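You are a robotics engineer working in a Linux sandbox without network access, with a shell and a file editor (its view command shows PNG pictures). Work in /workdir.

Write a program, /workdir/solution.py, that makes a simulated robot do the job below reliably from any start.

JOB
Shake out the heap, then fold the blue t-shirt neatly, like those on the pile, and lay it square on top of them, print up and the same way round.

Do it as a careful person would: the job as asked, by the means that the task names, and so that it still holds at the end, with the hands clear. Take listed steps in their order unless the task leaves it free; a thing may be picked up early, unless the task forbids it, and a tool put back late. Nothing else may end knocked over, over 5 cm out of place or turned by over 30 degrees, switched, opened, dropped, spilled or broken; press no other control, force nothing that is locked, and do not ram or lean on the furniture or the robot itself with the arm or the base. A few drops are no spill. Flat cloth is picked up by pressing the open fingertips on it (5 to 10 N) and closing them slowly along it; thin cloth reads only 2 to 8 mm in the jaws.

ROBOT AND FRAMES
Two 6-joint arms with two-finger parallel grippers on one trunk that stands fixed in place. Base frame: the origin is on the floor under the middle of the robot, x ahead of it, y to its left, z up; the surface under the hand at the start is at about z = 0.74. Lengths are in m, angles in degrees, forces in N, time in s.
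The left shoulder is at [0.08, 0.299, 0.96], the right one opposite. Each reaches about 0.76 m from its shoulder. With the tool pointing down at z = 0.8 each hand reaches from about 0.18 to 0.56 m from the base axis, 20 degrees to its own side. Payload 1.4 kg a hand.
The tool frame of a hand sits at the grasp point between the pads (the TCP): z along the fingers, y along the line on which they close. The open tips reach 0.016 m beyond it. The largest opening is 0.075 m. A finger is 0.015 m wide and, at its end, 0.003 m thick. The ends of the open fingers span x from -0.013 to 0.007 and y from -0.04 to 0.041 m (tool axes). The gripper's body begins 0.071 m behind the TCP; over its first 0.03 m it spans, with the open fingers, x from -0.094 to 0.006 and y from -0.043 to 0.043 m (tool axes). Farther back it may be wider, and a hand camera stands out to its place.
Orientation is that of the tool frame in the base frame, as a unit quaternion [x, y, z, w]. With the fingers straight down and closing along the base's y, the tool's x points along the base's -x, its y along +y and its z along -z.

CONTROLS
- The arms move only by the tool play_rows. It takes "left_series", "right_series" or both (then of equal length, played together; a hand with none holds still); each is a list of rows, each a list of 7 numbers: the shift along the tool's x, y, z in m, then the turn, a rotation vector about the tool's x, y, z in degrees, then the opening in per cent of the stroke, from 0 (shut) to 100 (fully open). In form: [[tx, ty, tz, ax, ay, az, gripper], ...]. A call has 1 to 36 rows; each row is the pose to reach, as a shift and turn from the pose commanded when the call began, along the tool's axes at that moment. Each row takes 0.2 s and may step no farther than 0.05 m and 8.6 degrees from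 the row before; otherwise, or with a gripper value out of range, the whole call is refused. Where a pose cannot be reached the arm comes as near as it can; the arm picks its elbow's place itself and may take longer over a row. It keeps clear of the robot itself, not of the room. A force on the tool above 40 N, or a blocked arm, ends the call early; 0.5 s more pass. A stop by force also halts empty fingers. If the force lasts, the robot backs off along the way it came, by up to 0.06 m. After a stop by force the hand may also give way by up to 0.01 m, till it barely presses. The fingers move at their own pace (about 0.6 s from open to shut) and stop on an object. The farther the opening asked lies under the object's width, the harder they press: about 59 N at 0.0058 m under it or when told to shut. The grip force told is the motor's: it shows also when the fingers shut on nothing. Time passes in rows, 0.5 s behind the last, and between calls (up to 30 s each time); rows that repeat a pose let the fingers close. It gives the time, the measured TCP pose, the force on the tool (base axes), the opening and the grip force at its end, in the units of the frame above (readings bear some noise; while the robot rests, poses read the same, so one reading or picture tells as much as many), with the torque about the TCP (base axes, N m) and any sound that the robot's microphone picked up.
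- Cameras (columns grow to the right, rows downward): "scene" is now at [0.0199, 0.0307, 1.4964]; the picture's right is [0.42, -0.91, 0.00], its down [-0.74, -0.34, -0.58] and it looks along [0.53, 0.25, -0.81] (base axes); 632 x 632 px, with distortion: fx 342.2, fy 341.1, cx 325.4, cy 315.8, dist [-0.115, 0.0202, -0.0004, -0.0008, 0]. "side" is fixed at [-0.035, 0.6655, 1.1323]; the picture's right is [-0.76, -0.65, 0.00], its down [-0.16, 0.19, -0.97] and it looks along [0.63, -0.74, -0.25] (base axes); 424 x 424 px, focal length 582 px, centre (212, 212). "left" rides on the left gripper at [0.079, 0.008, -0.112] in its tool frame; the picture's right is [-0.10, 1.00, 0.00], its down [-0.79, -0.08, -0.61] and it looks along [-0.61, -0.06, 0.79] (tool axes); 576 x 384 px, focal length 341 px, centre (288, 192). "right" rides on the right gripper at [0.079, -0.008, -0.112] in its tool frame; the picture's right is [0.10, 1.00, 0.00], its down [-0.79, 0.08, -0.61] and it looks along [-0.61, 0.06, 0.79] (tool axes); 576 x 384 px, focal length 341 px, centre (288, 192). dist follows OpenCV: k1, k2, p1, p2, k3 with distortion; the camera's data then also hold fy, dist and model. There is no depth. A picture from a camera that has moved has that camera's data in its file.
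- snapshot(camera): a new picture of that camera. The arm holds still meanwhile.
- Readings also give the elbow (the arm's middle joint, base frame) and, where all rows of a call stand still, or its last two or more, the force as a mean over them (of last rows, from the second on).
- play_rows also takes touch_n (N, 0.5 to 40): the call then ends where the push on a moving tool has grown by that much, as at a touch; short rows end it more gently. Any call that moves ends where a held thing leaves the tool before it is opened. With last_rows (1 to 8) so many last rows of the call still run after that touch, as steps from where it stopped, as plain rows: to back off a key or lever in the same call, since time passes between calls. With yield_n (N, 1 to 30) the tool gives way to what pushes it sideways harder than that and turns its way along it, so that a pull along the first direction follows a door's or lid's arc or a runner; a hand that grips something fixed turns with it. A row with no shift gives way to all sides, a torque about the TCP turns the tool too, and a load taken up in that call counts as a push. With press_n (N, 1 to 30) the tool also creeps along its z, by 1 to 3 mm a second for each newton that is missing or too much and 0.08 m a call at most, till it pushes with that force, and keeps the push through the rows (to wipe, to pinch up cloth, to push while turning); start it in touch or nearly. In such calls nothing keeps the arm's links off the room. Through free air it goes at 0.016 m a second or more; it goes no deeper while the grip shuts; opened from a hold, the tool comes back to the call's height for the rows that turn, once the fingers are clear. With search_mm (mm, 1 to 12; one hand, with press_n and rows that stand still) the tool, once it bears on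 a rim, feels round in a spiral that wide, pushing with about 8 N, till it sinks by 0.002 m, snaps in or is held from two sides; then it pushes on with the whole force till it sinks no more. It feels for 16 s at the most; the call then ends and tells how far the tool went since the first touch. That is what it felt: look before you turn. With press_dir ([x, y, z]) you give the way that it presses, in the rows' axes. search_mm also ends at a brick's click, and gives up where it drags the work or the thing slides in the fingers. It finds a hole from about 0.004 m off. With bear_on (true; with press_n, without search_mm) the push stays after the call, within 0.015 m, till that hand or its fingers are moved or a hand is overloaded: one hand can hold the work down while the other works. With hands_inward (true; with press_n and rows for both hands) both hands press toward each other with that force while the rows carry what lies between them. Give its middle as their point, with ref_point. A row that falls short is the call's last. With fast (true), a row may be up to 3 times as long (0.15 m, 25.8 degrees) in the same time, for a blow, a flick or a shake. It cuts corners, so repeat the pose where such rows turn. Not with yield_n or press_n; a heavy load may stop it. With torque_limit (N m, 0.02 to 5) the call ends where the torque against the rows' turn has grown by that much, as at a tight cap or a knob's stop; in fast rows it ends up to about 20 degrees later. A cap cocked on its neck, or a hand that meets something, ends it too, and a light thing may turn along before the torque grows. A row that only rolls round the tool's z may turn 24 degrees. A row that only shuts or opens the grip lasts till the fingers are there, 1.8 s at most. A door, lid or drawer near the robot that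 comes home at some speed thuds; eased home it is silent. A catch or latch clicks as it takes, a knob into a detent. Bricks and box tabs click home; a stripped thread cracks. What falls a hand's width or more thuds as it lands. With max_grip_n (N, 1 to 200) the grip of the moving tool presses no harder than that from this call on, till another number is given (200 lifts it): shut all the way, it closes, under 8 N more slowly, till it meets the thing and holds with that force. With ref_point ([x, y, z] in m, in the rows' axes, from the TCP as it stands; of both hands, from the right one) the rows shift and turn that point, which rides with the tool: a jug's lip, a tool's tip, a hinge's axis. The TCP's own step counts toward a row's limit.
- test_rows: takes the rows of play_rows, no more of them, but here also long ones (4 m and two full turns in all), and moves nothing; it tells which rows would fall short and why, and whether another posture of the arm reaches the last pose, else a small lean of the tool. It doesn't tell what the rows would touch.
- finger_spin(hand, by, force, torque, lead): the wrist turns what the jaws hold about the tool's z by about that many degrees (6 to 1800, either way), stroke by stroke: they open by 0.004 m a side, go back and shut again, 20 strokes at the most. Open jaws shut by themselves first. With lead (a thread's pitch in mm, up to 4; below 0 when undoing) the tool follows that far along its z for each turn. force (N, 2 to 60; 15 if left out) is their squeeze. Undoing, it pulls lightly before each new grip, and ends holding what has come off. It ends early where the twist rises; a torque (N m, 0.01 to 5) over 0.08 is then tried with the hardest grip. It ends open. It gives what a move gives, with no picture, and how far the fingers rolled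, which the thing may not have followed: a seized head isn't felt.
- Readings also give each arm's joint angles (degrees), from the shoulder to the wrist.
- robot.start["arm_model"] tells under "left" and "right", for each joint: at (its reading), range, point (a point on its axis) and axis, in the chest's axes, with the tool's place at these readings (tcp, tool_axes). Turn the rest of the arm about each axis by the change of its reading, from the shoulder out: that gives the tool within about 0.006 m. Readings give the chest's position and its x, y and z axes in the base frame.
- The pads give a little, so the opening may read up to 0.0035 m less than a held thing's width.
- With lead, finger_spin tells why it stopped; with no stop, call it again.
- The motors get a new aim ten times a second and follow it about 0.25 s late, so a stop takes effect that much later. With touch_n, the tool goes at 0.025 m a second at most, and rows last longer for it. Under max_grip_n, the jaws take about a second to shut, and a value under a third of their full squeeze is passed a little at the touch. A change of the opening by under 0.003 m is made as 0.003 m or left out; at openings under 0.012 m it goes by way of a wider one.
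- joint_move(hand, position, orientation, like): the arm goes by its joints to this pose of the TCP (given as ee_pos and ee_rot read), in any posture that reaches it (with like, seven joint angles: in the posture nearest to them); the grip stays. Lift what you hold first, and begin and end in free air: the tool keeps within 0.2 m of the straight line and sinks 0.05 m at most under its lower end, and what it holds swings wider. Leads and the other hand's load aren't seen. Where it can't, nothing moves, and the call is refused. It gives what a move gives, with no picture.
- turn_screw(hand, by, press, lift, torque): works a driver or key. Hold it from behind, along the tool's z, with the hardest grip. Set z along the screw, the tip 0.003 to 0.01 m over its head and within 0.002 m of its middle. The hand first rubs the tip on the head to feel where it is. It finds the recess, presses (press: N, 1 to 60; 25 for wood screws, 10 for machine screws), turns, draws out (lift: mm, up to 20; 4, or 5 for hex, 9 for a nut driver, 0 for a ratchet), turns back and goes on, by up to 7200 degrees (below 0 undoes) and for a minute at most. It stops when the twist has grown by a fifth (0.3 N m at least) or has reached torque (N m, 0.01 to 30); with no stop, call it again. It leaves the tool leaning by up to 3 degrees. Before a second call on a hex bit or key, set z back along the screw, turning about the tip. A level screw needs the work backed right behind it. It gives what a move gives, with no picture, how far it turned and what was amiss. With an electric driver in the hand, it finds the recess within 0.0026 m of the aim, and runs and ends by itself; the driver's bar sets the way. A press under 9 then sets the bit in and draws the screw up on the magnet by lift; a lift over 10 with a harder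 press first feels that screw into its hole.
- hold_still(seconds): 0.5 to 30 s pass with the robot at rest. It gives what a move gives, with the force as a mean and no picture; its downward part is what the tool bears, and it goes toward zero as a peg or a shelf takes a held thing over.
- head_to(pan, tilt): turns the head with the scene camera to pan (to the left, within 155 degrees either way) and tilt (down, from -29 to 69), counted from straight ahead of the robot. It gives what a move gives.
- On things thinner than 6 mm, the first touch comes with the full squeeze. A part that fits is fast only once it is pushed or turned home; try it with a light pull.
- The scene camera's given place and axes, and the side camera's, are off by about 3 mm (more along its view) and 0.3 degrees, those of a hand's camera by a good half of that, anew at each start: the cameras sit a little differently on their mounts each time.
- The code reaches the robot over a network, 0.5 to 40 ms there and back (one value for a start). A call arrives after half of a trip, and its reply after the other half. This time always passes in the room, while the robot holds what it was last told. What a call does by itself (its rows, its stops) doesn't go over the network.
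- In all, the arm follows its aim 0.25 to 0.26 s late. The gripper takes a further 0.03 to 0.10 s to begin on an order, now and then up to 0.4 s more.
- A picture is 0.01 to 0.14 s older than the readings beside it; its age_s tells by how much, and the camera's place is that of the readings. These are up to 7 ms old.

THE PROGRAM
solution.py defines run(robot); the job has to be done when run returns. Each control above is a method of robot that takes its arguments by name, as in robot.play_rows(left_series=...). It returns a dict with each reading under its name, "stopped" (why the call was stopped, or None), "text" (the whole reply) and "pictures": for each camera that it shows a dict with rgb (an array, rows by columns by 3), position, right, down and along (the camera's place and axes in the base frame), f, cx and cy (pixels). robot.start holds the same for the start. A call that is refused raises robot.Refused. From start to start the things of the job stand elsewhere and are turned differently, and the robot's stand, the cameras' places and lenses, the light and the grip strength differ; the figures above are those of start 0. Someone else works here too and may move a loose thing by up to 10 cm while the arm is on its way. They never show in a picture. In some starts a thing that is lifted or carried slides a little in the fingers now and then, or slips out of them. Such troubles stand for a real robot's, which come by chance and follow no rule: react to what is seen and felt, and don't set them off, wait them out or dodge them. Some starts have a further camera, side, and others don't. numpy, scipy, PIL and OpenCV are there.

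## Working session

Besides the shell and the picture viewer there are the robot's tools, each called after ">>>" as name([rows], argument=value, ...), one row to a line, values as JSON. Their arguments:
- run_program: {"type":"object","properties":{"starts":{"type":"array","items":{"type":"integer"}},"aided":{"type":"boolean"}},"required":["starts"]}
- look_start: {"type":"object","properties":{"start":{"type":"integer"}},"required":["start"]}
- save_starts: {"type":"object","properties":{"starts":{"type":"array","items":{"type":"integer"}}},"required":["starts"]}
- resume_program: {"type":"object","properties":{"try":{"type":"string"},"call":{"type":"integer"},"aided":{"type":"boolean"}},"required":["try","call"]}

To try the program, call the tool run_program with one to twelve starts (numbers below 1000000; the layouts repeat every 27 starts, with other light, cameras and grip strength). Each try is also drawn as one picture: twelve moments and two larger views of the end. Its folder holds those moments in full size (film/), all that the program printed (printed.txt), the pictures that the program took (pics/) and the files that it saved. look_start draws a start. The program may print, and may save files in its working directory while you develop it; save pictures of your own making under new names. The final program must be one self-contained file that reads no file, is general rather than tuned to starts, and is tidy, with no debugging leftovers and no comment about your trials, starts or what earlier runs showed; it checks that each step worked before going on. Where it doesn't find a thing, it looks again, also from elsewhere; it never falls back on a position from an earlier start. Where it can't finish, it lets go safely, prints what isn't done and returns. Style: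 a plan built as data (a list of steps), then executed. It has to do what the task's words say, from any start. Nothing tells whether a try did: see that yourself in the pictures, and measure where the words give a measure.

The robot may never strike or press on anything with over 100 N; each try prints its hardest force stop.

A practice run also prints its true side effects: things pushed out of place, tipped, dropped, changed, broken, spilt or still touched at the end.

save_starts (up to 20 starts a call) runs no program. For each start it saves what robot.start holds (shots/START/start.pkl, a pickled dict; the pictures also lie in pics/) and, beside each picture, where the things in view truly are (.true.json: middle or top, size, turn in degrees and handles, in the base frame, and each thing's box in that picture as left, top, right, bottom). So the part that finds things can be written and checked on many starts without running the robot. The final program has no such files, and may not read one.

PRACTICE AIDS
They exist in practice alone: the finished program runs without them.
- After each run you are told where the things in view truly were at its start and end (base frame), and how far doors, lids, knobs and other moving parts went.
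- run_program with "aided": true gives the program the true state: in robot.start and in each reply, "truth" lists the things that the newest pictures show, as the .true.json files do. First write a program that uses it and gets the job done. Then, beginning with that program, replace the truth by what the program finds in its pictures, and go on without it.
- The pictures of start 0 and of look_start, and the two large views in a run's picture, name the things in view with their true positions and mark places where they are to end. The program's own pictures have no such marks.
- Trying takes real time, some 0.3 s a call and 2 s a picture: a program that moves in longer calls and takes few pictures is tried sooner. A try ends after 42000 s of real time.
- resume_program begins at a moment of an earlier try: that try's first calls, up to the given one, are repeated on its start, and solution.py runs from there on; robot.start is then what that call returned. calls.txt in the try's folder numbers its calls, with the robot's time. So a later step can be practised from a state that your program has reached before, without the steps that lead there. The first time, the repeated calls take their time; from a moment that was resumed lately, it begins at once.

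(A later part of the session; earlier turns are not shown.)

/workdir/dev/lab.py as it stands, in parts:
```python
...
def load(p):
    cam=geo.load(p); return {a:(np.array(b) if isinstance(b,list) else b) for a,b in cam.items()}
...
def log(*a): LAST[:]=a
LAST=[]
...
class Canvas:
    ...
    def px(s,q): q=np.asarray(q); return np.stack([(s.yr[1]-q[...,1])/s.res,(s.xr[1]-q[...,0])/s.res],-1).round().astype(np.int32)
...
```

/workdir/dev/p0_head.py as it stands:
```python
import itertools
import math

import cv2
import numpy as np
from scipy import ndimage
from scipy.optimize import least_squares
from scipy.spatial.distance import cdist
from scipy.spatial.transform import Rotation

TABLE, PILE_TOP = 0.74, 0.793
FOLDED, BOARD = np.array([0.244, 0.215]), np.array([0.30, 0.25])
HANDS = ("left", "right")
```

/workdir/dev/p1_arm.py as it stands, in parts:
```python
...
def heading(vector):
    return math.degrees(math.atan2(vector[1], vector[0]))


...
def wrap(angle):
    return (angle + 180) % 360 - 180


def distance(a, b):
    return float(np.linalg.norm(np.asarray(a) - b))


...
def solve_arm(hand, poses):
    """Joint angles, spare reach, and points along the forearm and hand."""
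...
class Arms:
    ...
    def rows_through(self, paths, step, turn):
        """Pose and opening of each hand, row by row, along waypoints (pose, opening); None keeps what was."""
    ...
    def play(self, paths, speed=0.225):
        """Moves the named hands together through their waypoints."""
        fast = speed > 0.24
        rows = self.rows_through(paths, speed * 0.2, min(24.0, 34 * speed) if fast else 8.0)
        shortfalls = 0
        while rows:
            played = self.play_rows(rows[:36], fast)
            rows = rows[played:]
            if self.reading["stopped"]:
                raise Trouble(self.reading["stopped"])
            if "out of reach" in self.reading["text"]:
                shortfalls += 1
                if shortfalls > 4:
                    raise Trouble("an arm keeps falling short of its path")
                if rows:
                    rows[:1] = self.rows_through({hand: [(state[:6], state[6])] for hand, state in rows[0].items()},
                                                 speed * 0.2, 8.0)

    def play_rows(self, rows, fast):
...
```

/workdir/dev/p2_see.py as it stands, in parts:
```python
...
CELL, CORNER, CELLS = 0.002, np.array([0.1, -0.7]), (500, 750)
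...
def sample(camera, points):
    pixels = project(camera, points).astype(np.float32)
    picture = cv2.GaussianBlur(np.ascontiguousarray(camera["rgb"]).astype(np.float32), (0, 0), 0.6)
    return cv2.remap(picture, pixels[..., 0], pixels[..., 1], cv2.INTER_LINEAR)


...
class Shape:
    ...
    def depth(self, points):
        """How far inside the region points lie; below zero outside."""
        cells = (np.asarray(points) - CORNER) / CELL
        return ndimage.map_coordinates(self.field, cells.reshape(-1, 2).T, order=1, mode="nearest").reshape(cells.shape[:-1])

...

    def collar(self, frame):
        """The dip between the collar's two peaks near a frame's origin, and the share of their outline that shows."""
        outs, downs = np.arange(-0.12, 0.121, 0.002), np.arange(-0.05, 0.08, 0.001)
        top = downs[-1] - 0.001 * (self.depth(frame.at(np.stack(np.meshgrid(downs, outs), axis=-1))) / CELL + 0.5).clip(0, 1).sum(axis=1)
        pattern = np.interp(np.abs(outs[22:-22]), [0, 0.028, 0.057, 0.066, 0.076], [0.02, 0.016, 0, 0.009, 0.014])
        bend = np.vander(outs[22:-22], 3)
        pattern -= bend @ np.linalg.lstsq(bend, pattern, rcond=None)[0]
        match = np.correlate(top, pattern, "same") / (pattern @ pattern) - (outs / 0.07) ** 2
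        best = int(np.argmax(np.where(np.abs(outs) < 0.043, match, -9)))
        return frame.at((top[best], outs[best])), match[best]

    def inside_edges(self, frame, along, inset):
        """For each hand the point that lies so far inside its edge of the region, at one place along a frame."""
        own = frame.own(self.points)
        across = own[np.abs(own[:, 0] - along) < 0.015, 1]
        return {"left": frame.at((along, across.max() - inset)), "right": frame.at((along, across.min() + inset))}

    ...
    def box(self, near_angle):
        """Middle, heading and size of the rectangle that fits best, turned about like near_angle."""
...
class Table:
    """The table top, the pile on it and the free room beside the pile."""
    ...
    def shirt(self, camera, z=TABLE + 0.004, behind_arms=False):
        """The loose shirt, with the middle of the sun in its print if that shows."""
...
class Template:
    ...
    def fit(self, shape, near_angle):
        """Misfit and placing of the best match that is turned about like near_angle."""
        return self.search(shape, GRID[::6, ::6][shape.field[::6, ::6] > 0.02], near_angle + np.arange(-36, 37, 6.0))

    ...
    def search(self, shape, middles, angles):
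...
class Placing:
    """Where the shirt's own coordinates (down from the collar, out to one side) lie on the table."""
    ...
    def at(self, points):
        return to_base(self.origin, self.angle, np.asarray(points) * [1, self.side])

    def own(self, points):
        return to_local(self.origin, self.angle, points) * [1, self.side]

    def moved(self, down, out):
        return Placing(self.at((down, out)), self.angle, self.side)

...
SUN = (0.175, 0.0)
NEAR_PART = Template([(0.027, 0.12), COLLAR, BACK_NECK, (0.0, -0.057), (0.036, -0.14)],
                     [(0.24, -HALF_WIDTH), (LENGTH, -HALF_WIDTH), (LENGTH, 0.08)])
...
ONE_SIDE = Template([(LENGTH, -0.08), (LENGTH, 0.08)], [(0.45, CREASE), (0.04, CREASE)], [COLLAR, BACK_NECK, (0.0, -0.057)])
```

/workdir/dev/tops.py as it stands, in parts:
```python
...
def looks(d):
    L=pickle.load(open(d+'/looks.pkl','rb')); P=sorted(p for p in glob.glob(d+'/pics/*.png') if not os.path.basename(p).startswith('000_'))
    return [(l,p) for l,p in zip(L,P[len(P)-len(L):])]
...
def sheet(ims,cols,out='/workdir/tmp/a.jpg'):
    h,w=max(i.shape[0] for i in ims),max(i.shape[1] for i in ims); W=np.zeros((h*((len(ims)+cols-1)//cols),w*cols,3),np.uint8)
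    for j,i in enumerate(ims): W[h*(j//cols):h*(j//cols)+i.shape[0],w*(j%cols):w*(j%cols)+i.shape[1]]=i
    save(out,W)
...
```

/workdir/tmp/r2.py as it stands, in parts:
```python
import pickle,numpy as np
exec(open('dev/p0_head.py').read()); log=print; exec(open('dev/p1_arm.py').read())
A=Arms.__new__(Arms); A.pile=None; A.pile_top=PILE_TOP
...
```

```bash
cd /workdir; cat dev/lab.py dev/all.py dev/col.py dev/keep.sh dev/brief.sh; cat dev/mock2.py; ls runs | tail -20; df -h . | tail -1
```

```text
import sys,time; sys.path.insert(0,'/workdir/dev')
from tops import looks,sheet,rundirs,glob,pickle,os,re
import geo
def load(p):
    cam=geo.load(p); return {a:(np.array(b) if isinstance(b,list) else b) for a,b in cam.items()}
exec(''.join(open('/workdir/dev/'+f).read() for f in ('p0_head.py','p1_arm.py','p2_see.py')))
def log(*a): LAST[:]=a
LAST=[]
np.set_printoptions(precision=3,suppress=True,linewidth=200)
class Canvas:
    def __init__(s,cam,xr=(0.14,0.86),yr=(-0.22,0.62),res=0.0026,z=0.744,text=''):
        s.im=geo.top(cam,xr=xr,yr=yr,res=res,grid=False,z=z); s.xr,s.yr,s.res=xr,yr,res; s.row=14
        if text: s.text(text)
    def px(s,q): q=np.asarray(q); return np.stack([(s.yr[1]-q[...,1])/s.res,(s.xr[1]-q[...,0])/s.res],-1).round().astype(np.int32)
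    def line(s,Q,c,closed=False): cv2.polylines(s.im,[s.px(Q)],closed,c,1,cv2.LINE_AA)
    def dot(s,q,c,r=3): cv2.circle(s.im,tuple(map(int,s.px(np.asarray(q)[:2]))),r,c,-1)
    def text(s,t,c=(255,255,0)): cv2.putText(s.im,t,(3,s.row),0,0.45,c,1,cv2.LINE_AA); s.row+=15
    def truth(s,l):
        t=[t for t in (l['truth'] or []) if t['name']=='blue t-shirt']
        if t:
            for q,c in zip(t[0]['own_corners']+[t[0]['neck']],[(255,0,0),(255,128,0),(0,255,255),(255,255,255),(255,0,255)]): s.dot(q,c)
"""all.py RUN starts: the last stages, one row per try"""
exec(open('/workdir/dev/fin.py').read().split("if __name__")[0])
tags=sys.argv[2].split(','); S=int(os.environ.get('S',300)); ims=[]
for run in sys.argv[3:]:
    d='/workdir/runs/'+(run if '_' in run else sys.argv[1]+'_start'+run); P=pile_truth(d)
    for l,p in looks(d):
        tag=l['tag']; name=p.split('_')[-1][:-4]
        if (tag if name=='scene' else tag+':'+('side' if name=='side' else 'hand')) not in tags: continue
        cam=load(p); t=[t for t in (l['truth'] or []) if t['name']=='blue t-shirt']
        if name in HANDS: im=cv2.resize(cam['rgb'][:,96:480],(S,S),interpolation=cv2.INTER_AREA)
        elif name=='side' or tag in('hanging','draping'): im=crop(cam,t[0]['centre'] if t else [*(P[0]+0.12*unit(P[1])),0.95] if tag=='hanging' else [*P[0],0.8],0.3 if tag=='draping' else 0.2,S)[0]
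        else:
            c,half,z=(P[0],0.17,0.812) if tag in('final','placed held') else (t[0]['centre'] if t else [0.44,0.1],0.27 if tag!='flat' else 0.31,0.748)
            cv=Canvas(cam,(c[0]-half,c[0]+half),(c[1]-half,c[1]+half),2*half/S,z); 
            if tag in('final','placed held'): cv.line(to_base(*P,np.array([[1,1],[1,-1],[-1,-1],[-1,1]])*FOLDED/2),(0,190,0),True)
            cv.truth(l); im=cv2.resize(cv.im,(S,S))
        im=np.clip(im*1.35,0,255).astype(np.uint8); cv2.putText(im,f"{run} #{l['n']} {tag}",(3,14),0,0.45,(255,255,0),1,cv2.LINE_AA); ims.append(im)
sheet(ims,min(len(ims),int(os.environ.get('C',6))))
exec(open('/workdir/dev/lab.py').read())
ims=[]
def rect(cam,fr,z=0.745,res=0.0016,d=(-0.05,0.26),o=(-0.3,0.24)):
    D,O=np.meshgrid(np.arange(*d,res),np.arange(*o,res),indexing='ij'); P=fr.at(np.stack([D,O],-1))
    im=np.clip(sample(cam,np.dstack([P,np.full(D.shape,z)]))*1.4,0,255).astype(np.uint8)
    return im,lambda q:tuple(int(v) for v in ((fr.own(np.array(q[:2]))-[d[0],o[0]])/res)[::-1])
if __name__=='__main__':
  for d in sum((sorted(glob.glob('/workdir/keep/%s_*'%r)) for r in sys.argv[2:]),[]):
    T=None
    for l,p in looks(d):
        if l['tag']=='survey':
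            T=Table(load(p))
        if l['tag']!=sys.argv[1]: continue
        cam=load(p); sh=T.shirt(cam); t=[t for t in l['truth'] if t['name']=='blue t-shirt'][0]
        H=np.array(t['own_corners'])[:2,:2]; ang=heading(H.mean(0)-t['neck'][:2])
        if sys.argv[1]=='flat':
            if sh.sun_area<0.005: continue
            m,fr=NEAR_PART.fit(sh,ang)
        else: m,fr=ONE_SIDE.fit(sh,ang)
        c,match=sh.collar(fr); im,px=rect(cam,fr)
        cv2.circle(im,px(t['neck']),3,(255,0,255),-1); cv2.circle(im,px(c),4,(255,255,0),1)
        if sys.argv[1]=='flat':
            ch=Placing(sh.sun,heading(sh.sun-c)); q=ch.at((0.028-SUN[0],-0.11)); cv2.circle(im,px(q),4,(255,0,0),1)
            txt=f"d{1000*distance(c,sh.sun):.0f} a{wrap(ch.angle-fr.angle):.0f} in{1000*sh.depth(q):.0f}"
        else:
            e=[fr.own(sh.inside_edges(fr,a,0)['left'])[1]-fr.own(c)[1] for a in (0.06,0.12,0.25,0.41)]; txt='e'+' '.join('%.0f'%(1000*v) for v in e)+' A%.3f'%sh.area
        cv2.putText(im,f"{d[14:17]}/{d.split('start')[-1]}#{l['n']} m{m*1000:.1f} c{match:.2f}",(3,im.shape[0]-22),0,0.5,(255,128,128),1,cv2.LINE_AA); cv2.putText(im,txt,(3,im.shape[0]-5),0,0.5,(255,128,128),1,cv2.LINE_AA); ims.append(im)
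  sheet(ims,5)
# keep.sh RUN : copies the pictures of a batch aside
for d in /workdir/runs/$1_start*; do n=$(basename $d); mkdir -p /workdir/keep/$n; cp -r $d/pics $d/looks.pkl $d/log.txt /workdir/keep/$n/; done
python3 - $1 <<'P'
import sys,shutil; sys.path.insert(0,'/workdir/dev')
from tops import *
os.makedirs('/workdir/keep/survey',exist_ok=True)
for d in rundirs(sys.argv[1]):
    st=int(d.split('start')[-1])%27
    for l,p in looks(d):
        if l['tag']=='survey':
            shutil.copy(p,f'/workdir/keep/survey/{st}.png'); shutil.copy(p[:-3]+'json',f'/workdir/keep/survey/{st}.json')
P
# brief.sh RUNDIR... : the log without moves and truth
for d in "$@"; do echo "== $d"; grep -v "^      \|grips\|station\|^  #[0-9]* t=\|joint_move\|LOOK \(sight\|pinched\|survey\|draping\)" /workdir/runs/$d/log.txt | sed "s/'own_corners'://; s/'centre': \[[^]]*\], //; s/array//g; s/'lies_open'/o/; s/'top_z'/z/; s/\([0-9]\.[0-9][0-9][0-9][0-9]\)[0-9]*/\1/g" | tr -d "[]'()," | cut -c1-${W:-200}; done
"""Kinematic stand-in with synthetic pictures: runs every step of the plan."""
import sys,pickle,glob,json,os,numpy as np,cv2,time
from scipy.spatial.transform import Rotation as Rot
sys.path.insert(0,'/workdir/dev')
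def loadcam(p):
    cam=json.load(open(p.replace('.png','.json'))); cam={k:(np.array(v) if isinstance(v,list) else v) for k,v in cam.items()}; cam['rgb']=cv2.imread(p)[...,::-1].copy(); return cam
class Mock:
    class Refused(Exception): pass
    def __init__(s,start,pic):
        s.start=pickle.load(open(f'/workdir/shots/{start}/start.pkl','rb')); s.r={k:v for k,v in s.start.items() if k!='pictures'}; s.pic=pic; s.r['stopped']=None; s.r['text']=''
    def play_rows(s,fast=False,**kw):
        n=0
        for h in ('left','right'):
            rows=kw.get(h+'_series')
            if not rows: continue
            assert 1<=len(rows)<=36; n=len(rows); prev=np.zeros(7); k=3 if fast else 1
            for r in rows:
                r=np.array(r); assert np.linalg.norm(r[:3]-prev[:3])<=0.05*k,(r,prev)
                a=np.degrees((Rot.from_rotvec(prev[3:6],degrees=True).inv()*Rot.from_rotvec(r[3:6],degrees=True)).magnitude()); assert a<=8.6*k,(a,r,prev); prev=r
            R=Rot.from_quat(s.r[h+'_ee_rot']); s.r[h+'_ee_pos']=list(np.array(s.r[h+'_ee_pos'])+R.apply(r[:3])); s.r[h+'_ee_rot']=list((R*Rot.from_rotvec(r[3:6],degrees=True)).as_quat())
            s.r[h+'_gripper_width']=max(0.006,r[6]*0.00075)
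        s.r['time']=round(s.r['time']+0.2*n+0.6,1)
        return dict(s.r,pictures={})
    def joint_move(s,hand,position,orientation):
        s.r[hand+'_ee_pos']=position; s.r[hand+'_ee_rot']=orientation; return dict(s.r,pictures={})
    def head_to(s,**kw): return dict(s.r,pictures={})
    def hold_still(s,**kw): return dict(s.r,pictures={})
    def snapshot(s,camera):
        if camera=='side': raise s.Refused()
        return dict(s.r,pictures={camera:loadcam(s.pic)})
if __name__=='__main__':
    src=open('/workdir/solution.py').read()
    os.makedirs('/workdir/tmp/mock',exist_ok=True); os.chdir('/workdir/tmp/mock')
    if os.path.exists('log.txt'): os.remove('log.txt')
    g={}; exec(compile(src,'/workdir/solution.py','exec'),g)
    class Fake:
        def __init__(s,st):
            GRID=g['GRID']; t=[t for f in glob.glob(f'/workdir/shots/{st}/pics/*.true.json') for t in json.load(open(f))['things'] if t['name']=='folded blue t-shirt' and t['centre'][2]>0.775]
            s.pile=(np.array(t[0]['centre'][:2]),(t[0]['yaw']+90+90)%180-90) if t else (np.array([0.725,-0.13]),45.)
            rot=st in (8,13,15,23,25)
            s.top=((GRID.sum(-1)>0.31)&(GRID.sum(-1)<1.15)&(GRID[...,0]>0.18)) if rot else ((GRID[...,0]>(0.26 if s.pile[0][0]>0.46 else 0.21))&(GRID[...,0]<0.8)&(abs(GRID[...,1]-0.03)<0.55))
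            s.top_depth=g['Shape'](s.top).depth
            s.free=g['Shape'](s.top&~np.all(np.abs(g['to_local'](*s.pile,GRID)+[0.008,0])<g['BOARD']/2+0.004,axis=-1))
        def find_pile(s,cam): return s.pile
    RealTable=g['Table']
    for st in map(int,sys.argv[1].split(',')):
        pic=f'/workdir/keep/survey/{st}.png'
        g['Table']=RealTable if os.path.exists(pic) else (lambda cam:Fake(st))
        if not os.path.exists(pic): pic=f'/workdir/shots/{st}/pics/000_scene.png'
        g['LOG']['limit']=1e9
        job=g['Job'](g['Counting'](Mock(st,pic)))
        def synth(poly,frame,up=True):
            m=np.zeros(g['CELLS'],np.uint8); P=((frame.at(np.array(poly))-g['CORNER'])/g['CELL'])[:,::-1].round().astype(np.int32); cv2.fillPoly(m,[P],1)
            sh=g['Shape'](m>0); sh.sun=frame.at(g['SUN']) if up else None; sh.sun_area=0.006*up; sh.marks={}; g['reading_error']=lambda *a:np.zeros(6); job.table.shirt=lambda cam,z=0,b=0:sh; return sh
        half=[g[k] for k in ('BACK_NECK','COLLAR','SEAM','CUFF_TOP','CUFF_LOW','ARMPIT','HEM')]
        full=half+[(a,-b) for a,b in half[::-1]]
        DEV=[]
        orig=job.arms.resolved
        def spy(w):
            p,gap=orig(w)
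            for h in w: DEV.append((h[0],np.linalg.norm((p[h]-w[h])[:3]),np.linalg.norm((p[h]-w[h])[3:]),gap,np.array(w[h]),p[h]))
            return p,gap
        job.arms.resolved=spy
        def step(name,f):
            t=time.process_time(); t0=job.arms.reading['time']; g['log']('STEP',name); DEV.clear()
            try: f(); res='ok'
            except g['Trouble'] as e: res='TROUBLE '+str(e); job.let_go()
            print(st,name,res,'%.0fs cpu%.1f'%(job.arms.reading['time']-t0,time.process_time()-t),'d%.0f a%.0f g%.0f'%(1000*max(d[1] for d in DEV),max(d[2] for d in DEV),1000*min(d[3] for d in DEV)) if DEV else '',end=' | ',flush=True)
            if name in sys.argv[2:]:
                print()
                for d in DEV:
                    if d[1]>0.001 or d[2]>8: print('   ',d[0],d[4].round(2),(d[5]-d[4]).round(3),'%.3f'%d[3])
        step('survey',job.survey)
        if 'all' in sys.argv:
            synth(full,job.flat,False); step('shake',job.shake_out); job.hem_toward=job.flat.angle; g['ROUNDS']=2; step('spread',job.spread)
            def hem1():
                job.lay_across({'left':job.spreading.at((0.45,0.33)),'right':job.spreading.at((0.02,0.04))}); job.park()
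                job.lay_by_hem({'left':job.spreading.at((0.4,0.27)),'right':job.spreading.at((0.1,0.27))}); job.park()
            step('hem1',hem1); step('flat',job.lay_flat)
        job.shirt=synth(full,job.flat,True); job.placing=job.flat
        step('far',job.fold_far_side)
        synth([(0.02,0),(0,0.057),(0.018,0.103),(0.47,0.103)]+[(a,-b) for a,b in half[::-1]],job.face_down,False); step('near',job.fold_near_side)
        st_=job.strip.moved(job.strip.own(job.face_down.origin)[0],0)
        synth([(0.01,0.1),(0.47,0.1),(0.47,-0.1),(0.01,-0.1)],st_,False); step('half',job.fold_in_half)
        synth([(0,0.1),(0.24,0.1),(0.24,-0.1),(0,-0.1)],g['Placing'](st_.at((0.42,0)),st_.angle+180)); step('turn',job.turn_packet)
        pv=st_.at((0.28,-0.115)); tn=g['PACKET_HEADING']-st_.angle
        synth([(0,0.1),(0.24,0.1),(0.24,-0.1),(0,-0.1)],g['Placing'](g['to_base'](pv,tn,st_.at((0.42,0))-pv),st_.angle+180+tn)); step('pile',job.lay_on_pile)
        print('down',job.face_down.origin.round(2),job.face_down.angle,'strip',job.strip.origin.round(2),job.strip.angle,'pile',job.table.pile[0].round(2),round(job.table.pile[1]))
019_start0
020_start0
021_start0
022_start0
023_start0
024_start0
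025_start0
026_start0
027_start108
027_start109
027_start110
027_start111
027_start112
027_start113
027_start114
027_start116
027_start121
027_start123
027_start124
027_start129
/dev/vda        252G  3.0G   79G   4% /
```

```bash
cd /workdir; S=300 C=6 python3 dev/all.py 027 "flat,one side,strip,packet,final" 112 113 114 116 121 123 129
```

```text
(no output)
```

View /workdir/tmp/a.jpg

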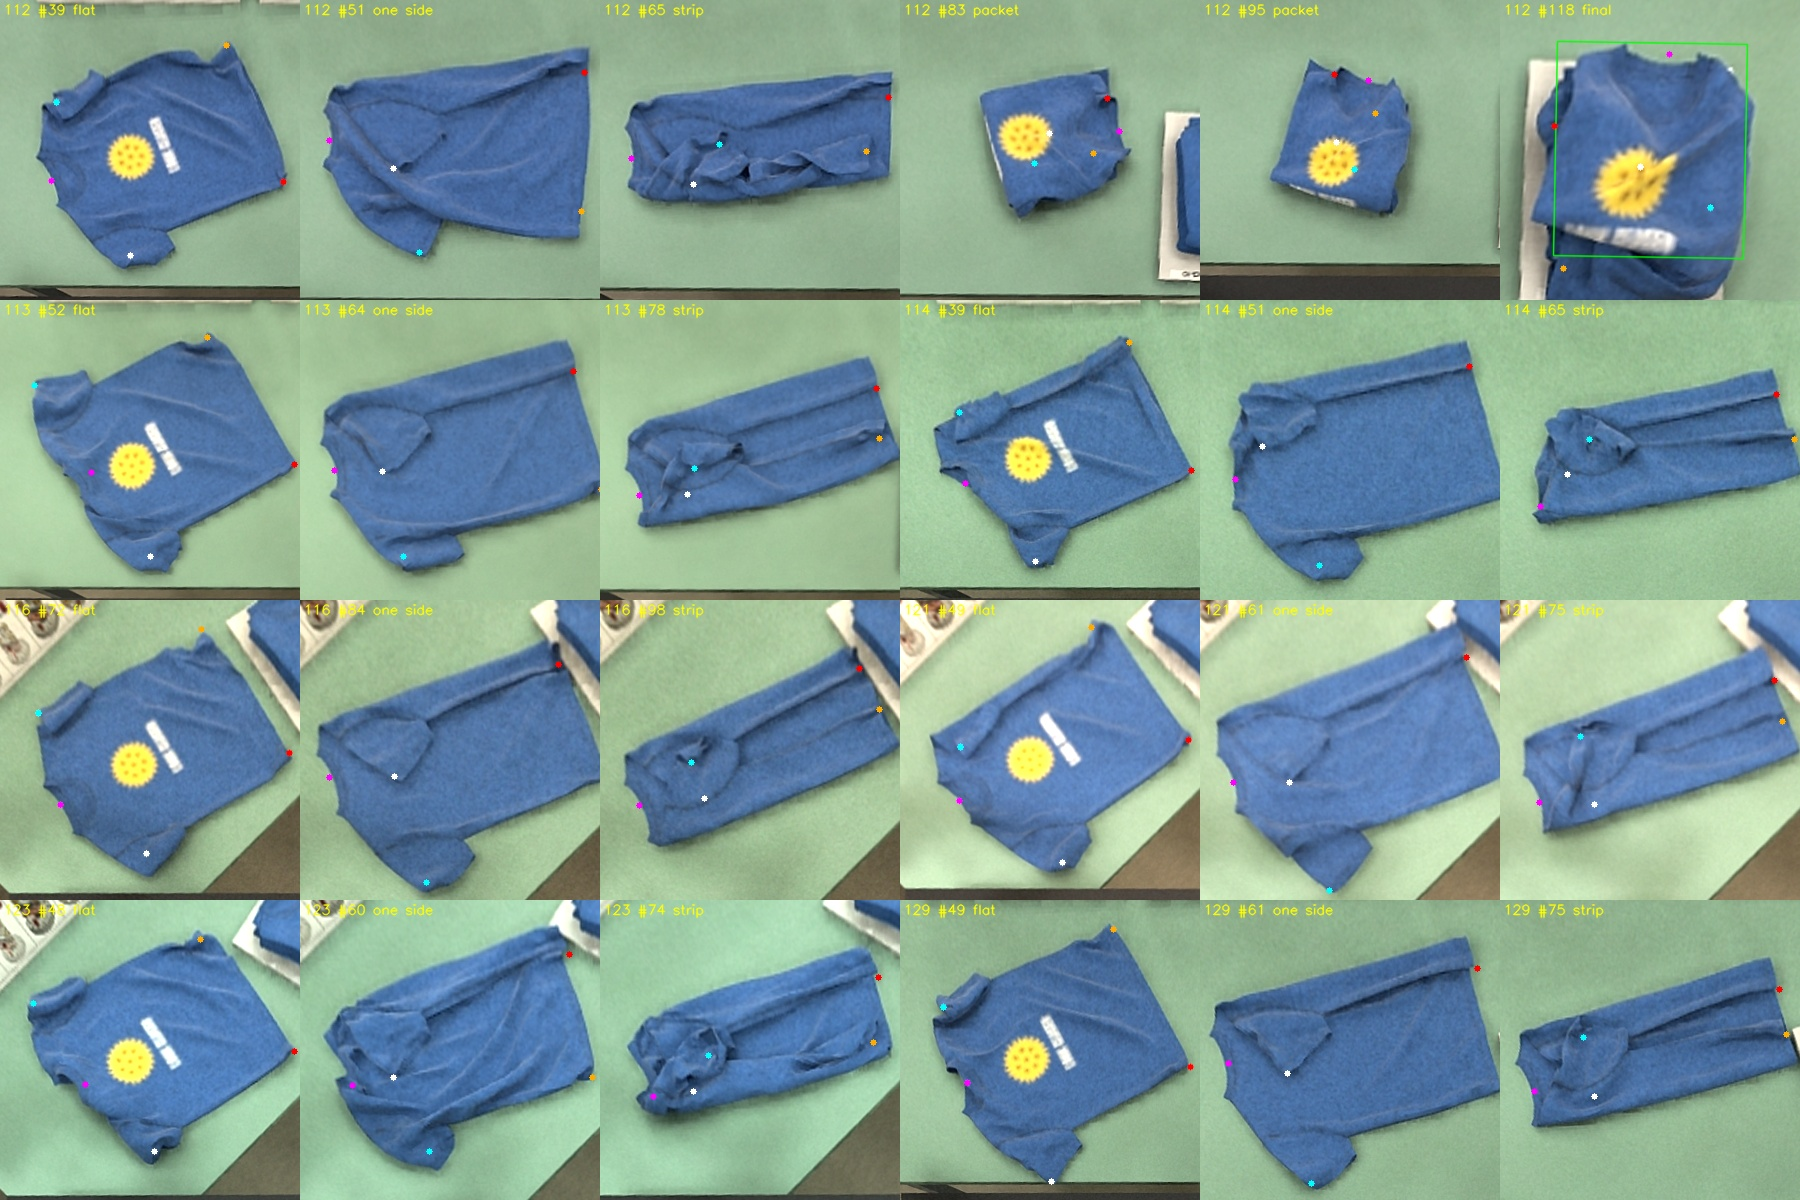

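```bash
cd /workdir; S=300 C=6 python3 dev/all.py 027 "drawn,draped" 113 114 116 121 123 129; for s in 113 116 121 129 114; do grep -h "station\|one side mis\|drawn mis\|  strip\|  pile" runs/027_start$s/log.txt | tail -5 | tr -d '\n' | sed 's/array//g; s/\([0-9]\.[0-9][0-9][0-9]\)[0-9]*/\1/g; s/  */ /g'; echo; done
```

```text
 station 0.404 0.336 -74.0 [0.093 0.107 0.098 0.053 0.023 0.081 0.017 0.097 0.021 0.442 0.019 0.335 0.352 0.015] pile (([ 0.397, -0.286]), -0.953) one side misfit 0.001 [0.477 0.368] -75.25 [[ 0.1 -0.216] drawn misfit 0.006 [0.403 0.341] -73.05 [[ 0.098 -0.206] strip [0.461 0.105] -73.5 [0.475 0.213] -0.234 0.236 {'left': ([0.481, 0.327]), 'right': ([0.335, 0.307])}
 station 0.356 0.376 -68.0 [ 0.073 -0.005 0.014 0.032 0.045 0.075 0.003 0.055 -0.001 0.433 0.059 0.32 0.39 -0.012] pile (([ 0.697, -0.129]), 34.850) one side misfit 0.002 [0.443 0.42 ] -70.25 [[ 0.108 -0.234] drawn misfit 0.005 [0.391 0.41 ] -65.3 [[ 0.11 -0.23 ] strip [0.489 0.177] -65.5 [0.474 0.204] -0.235 0.235 {'left': ([0.472, 0.401]), 'right': ([0.334, 0.357])}
 station 0.356 0.368 -68.0 [ 0.069 -0.001 0.033 0.064 0.033 0.069 0.01 0.055 0.003 0.433 0.056 0.32 0.385 -0.012] pile (([ 0.722, -0.139]), 44.889) one side misfit 0.003 [0.453 0.413] -68.95 [[ 0.115 -0.247] drawn misfit 0.006 [0.412 0.416] -69.875 [[ 0.139 -0.251] strip [0.503 0.161] -70.0 [0.475 0.201] -0.235 0.235 {'left': ([0.503, 0.386]), 'right': ([0.366, 0.352])}
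 station 0.396 0.344 -74.0 [0.083 0.117 0.081 0.022 0.028 0.073 0.013 0.089 0.025 0.434 0.03 0.327 0.364 0.007] pile (([ 0.437, -0.29 ]), 19.901) one side misfit 0.003 [0.486 0.373] -75.25 [[ 0.111 -0.249] drawn misfit 0.006 [0.42 0.403] -73.7 [[ 0.154 -0.245] strip [0.497 0.124] -73.5 [0.484 0.2 ] -0.238 0.239 {'left': ([0.508, 0.352]), 'right': ([0.371, 0.33 ])}
 station 0.412 0.328 -76.0 [0.102 0.109 0.141 0.098 0.045 0.086 0.019 0.103 0.032 0.436 0.015 0.332 0.35 0.017] pile (([ 0.436, -0.33 ]), -18.740) one side misfit 0.002 [0.489 0.383] -77.55 [[ 0.125 -0.246] drawn misfit 0.006 [0.436 0.352] -75.675 [[ 0.119 -0.246] strip [0.504 0.113] -79.5 [0.47 0.202] -0.233 0.232 {'left': ([0.536, 0.304]), 'right': ([0.391, 0.327])}
```

View /workdir/tmp/a.jpg

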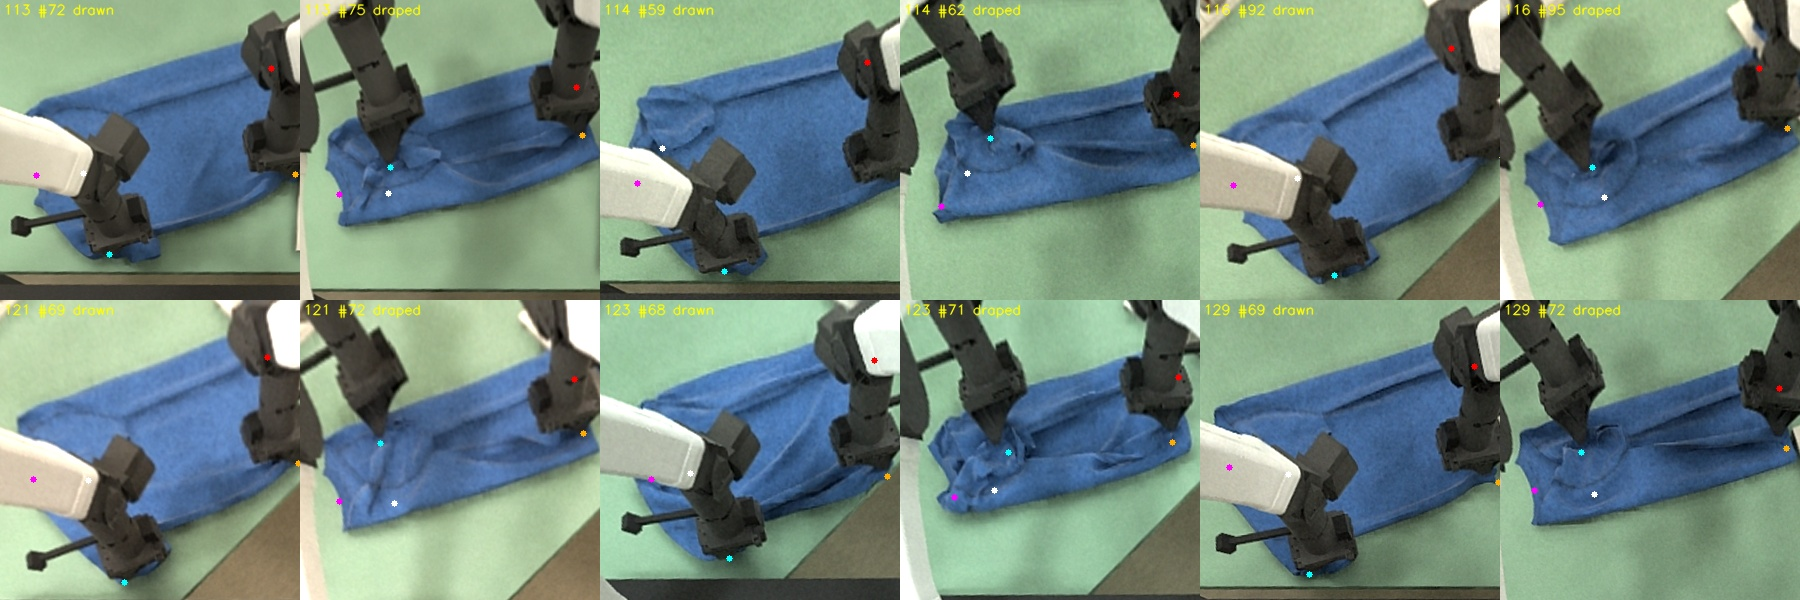

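```bash
cd /workdir; cp dev/p3_job.py dev/p3_027_old.py; cp dev/p1_arm.py dev/p1_027_old.py; cp dev/p2_see.py dev/p2_027_old.py
python3 - <<'P'
import re
def sub(path, old, new, count=1):
    s=open(path).read(); assert s.count(old)>=1,(path,old); open(path,'w').write(s.replace(old,new,count))
# --- arms
sub('dev/p1_arm.py','''        fast = speed > 0.24
        rows = self.rows_through(paths, speed * 0.2, min(24.0, 34 * speed) if fast else 8.0)
        shortfalls = 0
''','''        fast, shortfalls = speed > 0.24, 0
        limits = speed * 0.2, min(24.0, 34 * speed) if fast else 8.0
        rows = self.rows_through(paths, *limits)
''')
sub('dev/p1_arm.py','''                if rows:
                    rows[:1] = self.rows_through({hand: [(state[:6], state[6])] for hand, state in rows[0].items()},
                                                 speed * 0.2, 8.0)
''','''                rows = self.rows_through({hand: [(row[hand][:6], row[hand][6]) for row in rows] for hand in paths}, *limits)
''')
P
grep -n -B8 -A3 "TROUBLE" runs/027_start108/log.txt | cut -c1-260 | tail -30; python3 dev/col.py "one side" 027 026 024 >/dev/null
```

```text
166-  #59 t=118.6 real=1320 rows=20
167-      l [0.356 0.334 0.806] y-60 t5 b0 err=[ 4  3 -1] F=[0 0 3] w=38.1
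168-      r [ 0.553 -0.036  0.806] y93 t34 b0 err=[4 7 2] F=[-5 -2  1] w=37.1
169-      TEXT ["right hand out of reach, approached as far as the arm can: row 14 (row 14: the arm can't take that pose from this posture; short by 0.003 m and 10.0 degrees)"]
170-  #60 t=119.7 real=1324 rows=9
171-      l [0.356 0.334 0.798] y-60 t5 b0 err=[ 0  1 -1] F=[0 1 4] w=38.1
172-      r [ 0.553 -0.036  0.798] y95 t34 b0 err=[ 5 -1 12] F=[-6 -2  4] w=37.1
173-      TEXT ["right hand out of reach, approached as far as the arm can: row 3 (row 3: the arm can't take that pose from this posture; short by 0.003 m and 10.0 degrees)"]
174:TROUBLE row 2 steps farther than a row can; nothing moved
175-  #61 t=122.4 real=1326 rows=10
176-      l [0.17  0.55  0.965] y60 t5 b0 err=[ 6  1 -7] F=[-4 -5 -3] w=38.1
177-      r [ 0.17  -0.55   0.965] y-60 t5 b0 err=[ 6 -7 15] F=[-3  3 -3] w=37.1
```

View /workdir/tmp/a.jpg

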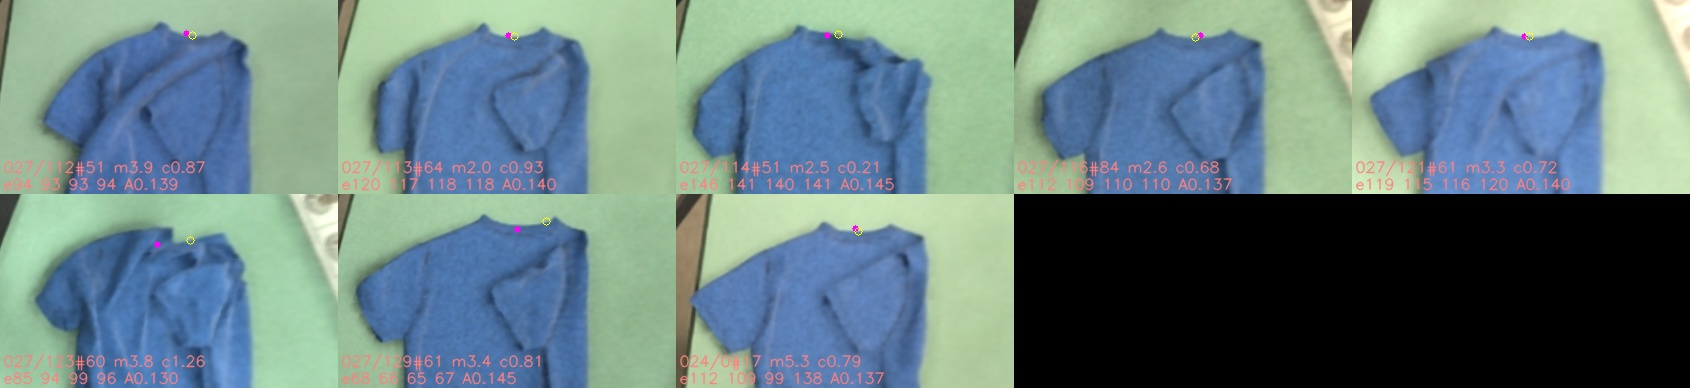

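```bash
cd /workdir; python3 - <<'P'
s=open('dev/p2_see.py').read()
a=s.index('    def collar(self, frame):'); b=s.index('    def inside_edges')
s=s[:a]+'''    def collar(self, frame):
        """The dip between the collar's two peaks near a frame's origin, or None."""
        outs, downs = np.arange(-0.12, 0.121, 0.002), np.arange(-0.05, 0.08, 0.001)
        top = downs[-1] - 0.001 * (self.depth(frame.at(np.stack(np.meshgrid(downs, outs), axis=-1))) / CELL + 0.5).clip(0, 1).sum(axis=1)
        peaks = ((np.roll(top, 8) + np.roll(top, -8)) / 2 - top).clip(max=0.016) * (np.abs(outs) < 0.103)
        pairs = 0.8 * np.minimum(peaks[:, None], peaks) + 0.1 * (peaks[:, None] + peaks) - 6 * (outs - outs[:, None] - 0.108) ** 2
        middle = sum(np.unravel_index(np.argmax(pairs), pairs.shape)) // 2
        log("  collar %.1f" % (1000 * pairs.max()), top[middle], outs[middle])  # DEV
        return frame.at((top[middle], outs[middle])) if pairs.max() > 0.004 else None

'''+s[b:]
open('dev/p2_see.py','w').write(s)
P
cat > dev/col.py <<'P'
exec(open('/workdir/dev/lab.py').read())
ims=[]
def rect(cam,fr,z=0.745,res=0.0016,d=(-0.05,0.22),o=(-0.21,0.19)):
    D,O=np.meshgrid(np.arange(*d,res),np.arange(*o,res),indexing='ij'); P=fr.at(np.stack([D,O],-1))
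    im=np.clip(sample(cam,np.dstack([P,np.full(D.shape,z)]))*1.4,0,255).astype(np.uint8)
    return im,lambda q:tuple(int(v) for v in ((fr.own(np.array(q[:2]))-[d[0],o[0]])/res)[::-1])
if __name__=='__main__':
  for d in sum((sorted(glob.glob('/workdir/keep/%s_*'%r)) for r in sys.argv[2:]),[]):
    T=None
    for l,p in looks(d):
        if l['tag']=='survey':
            T=Table(load(p))
        if l['tag'] not in sys.argv[1].split(','): continue
        cam=load(p); sh=T.shirt(cam); t=[t for t in l['truth'] if t['name']=='blue t-shirt'][0]
        H=np.array(t['own_corners'])[:2,:2]; ang=heading(H.mean(0)-t['neck'][:2])
        if l['tag']=='flat':
            if sh.sun_area<0.005: continue
            m,fr=NEAR_PART.fit(sh,ang)
        elif l['tag']=='one side': m,fr=ONE_SIDE.fit(sh,ang)
        else:
            if l['tag']=='packet': ang=heading(sh.sun-t['neck'][:2])
            mid,a,size=sh.box(ang); fr=Placing(mid,a).moved(-size[0]/2,0); m=0
        c=sh.collar(fr); im,px=rect(cam,fr); txt=LAST[0]
        cv2.circle(im,px(t['neck']),3,(255,0,255),-1)
        if c is not None:
          cv2.circle(im,px(c),4,(255,255,0),1)
          if l['tag']=='flat':
            ch=Placing(sh.sun,heading(sh.sun-c)); q=ch.at((0.028-SUN[0],-0.11)); cv2.circle(im,px(q),4,(255,0,0),1)
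            txt+=f" d{1000*distance(c,sh.sun):.0f} a{wrap(ch.angle-fr.angle):.0f} in{1000*sh.depth(q):.0f}"
          else: txt+=' e%.0f'%(1000*(fr.own(sh.inside_edges(fr,0.1,0)['left'])[1]-fr.own(c)[1]))
        cv2.putText(im,f"{d[14:17]}/{d.split('start')[-1]}#{l['n']} m{m*1000:.1f}",(3,im.shape[0]-22),0,0.45,(255,128,128),1,cv2.LINE_AA); cv2.putText(im,txt[8:],(3,im.shape[0]-5),0,0.45,(255,128,128),1,cv2.LINE_AA); ims.append(im)
  sheet(ims,7)
P
python3 dev/col.py "flat,one side,strip,packet" 027 026 024
```

```text
(no output)
```

View /workdir/tmp/a.jpg

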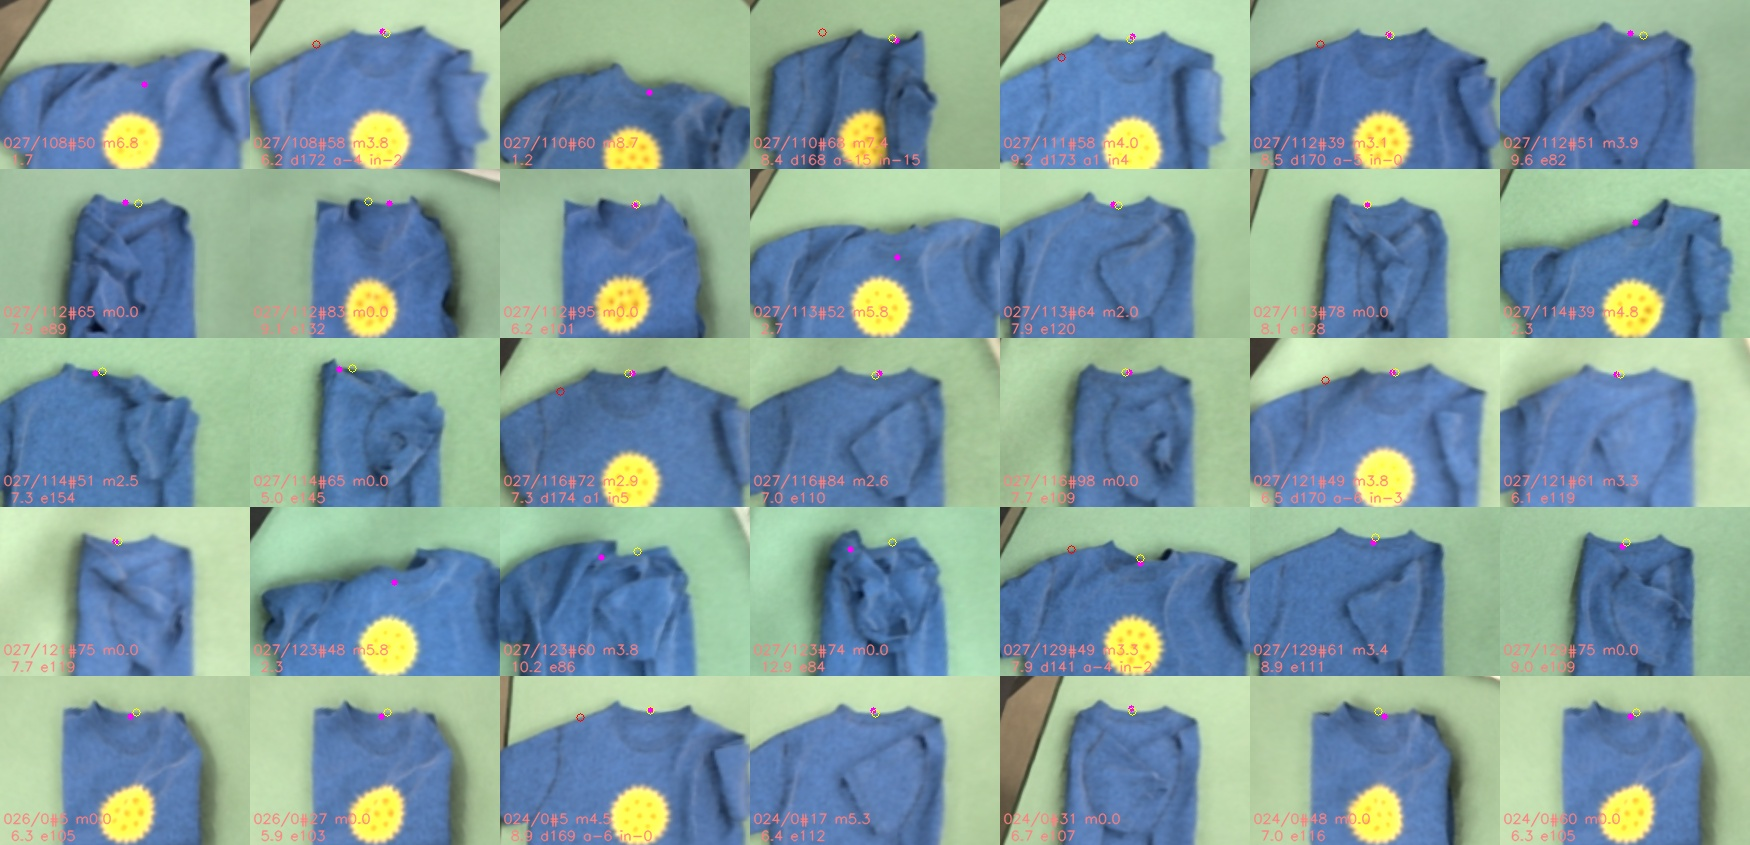

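```bash
cd /workdir; cat > tmp/q.py <<'P'
exec(open('/workdir/dev/lab.py').read())
for d in sorted(glob.glob('/workdir/runs/02[2-7]_*')):
    try: M=pickle.load(open(d+'/moves.pkl','rb'))
    except: continue
    for m in M:
        t=m['r']['text']
        if 'out of reach' in t:
            l=[x for x in t.split('\n') if 'out of reach' in x][0]; h=l.split()[0]; k=int(re.search(r'row (\d+)',l).group(1))
            p=m['rows'][k-1][h][None,:6]; j,sp,_=solve_arm(h,p)
            print(d[-12:],m['n'],h,k,len(m['rows']),p[0],j[0].round(),sp,m['r'][h+'_joint angles'],l[-34:])
print([x for x in t.split('\n') if 'allow' in x])
s=pickle.load(open('/workdir/shots/0/start.pkl','rb')); print([j['range'] for j in s['arm_model']['right']['joints']] if 'joints' in s['arm_model']['right'] else s['arm_model']['right'])
P
python3 tmp/q.py
```

```text
027_start108 59 right 14 20 [  0.553  -0.036   0.797 104.856  24.56    0.   ] [ 25.  80.  14.  82. 114. -79.] [-0.018] [22.6, 77.1, 0.0, 18.0, 73.5, 58.6, -71.7] short by 0.003 m and 10.0 degrees)
027_start108 60 right 3 9 [  0.553  -0.036   0.797 104.856  24.56    0.   ] [ 25.  80.  14.  82. 114. -79.] [-0.018] [22.3, 76.6, 0.0, 18.1, 74.6, 59.9, -73.1] short by 0.003 m and 10.0 degrees)
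027_start111 59 right 13 19 [  0.547  -0.044   0.828 105.758  21.688   0.   ] [ 25.  76.  14.  86. 111. -80.] [-0.02] [22.4, 73.7, 0.0, 18.1, 78.3, 60.5, -72.1] short by 0.003 m and 11.0 degrees)
["left joints allow a turn about the tool's z of: [110.0, -130.0]", "right joints allow a turn about the tool's z of: [130.0, -110.0]"]
{'at': [53.4, 35.28, 0.0, 57.16, 86.06, 90.12, 52.43], 'range': [[-148.0, 173.0], [-88.0, 118.0], [0.0, 0.0], [2.0, 175.0], [-88.0, 88.0], [2.0, 178.0], [-118.0, 118.0]], 'point': [[0.06, -0.3, -0.0409], [0.0719, -0.2839, 0.0], [0.0719, -0.2839, 0.0], [0.1628, -0.1615, 0.2155], [0.3103, 0.0371, 0.265], [0.335, 0.0703, 0.1921], [0.3121, 0.0393, 0.1557]], 'axis': [[0.0, 0.0, 1.0], [-0.8028, 0.5962, 0.0], [0.0, 0.0, 0.0], [-0.8028, 0.5962, 0.0], [-0.8028, 0.5962, 0.0], [-0.596, -0.8025, -0.026], [0.0172, 0.0196, -0.9997]], 'slides': [False, False, False, False, False, False, False], 'tcp': [0.2703, 0.0411, 0.024], 'tool_axes': [[-0.9997, -0.0167, -0.0176], [-0.017, 0.9997, 0.0193], [0.0172, 0.0196, -0.9997]]}
```

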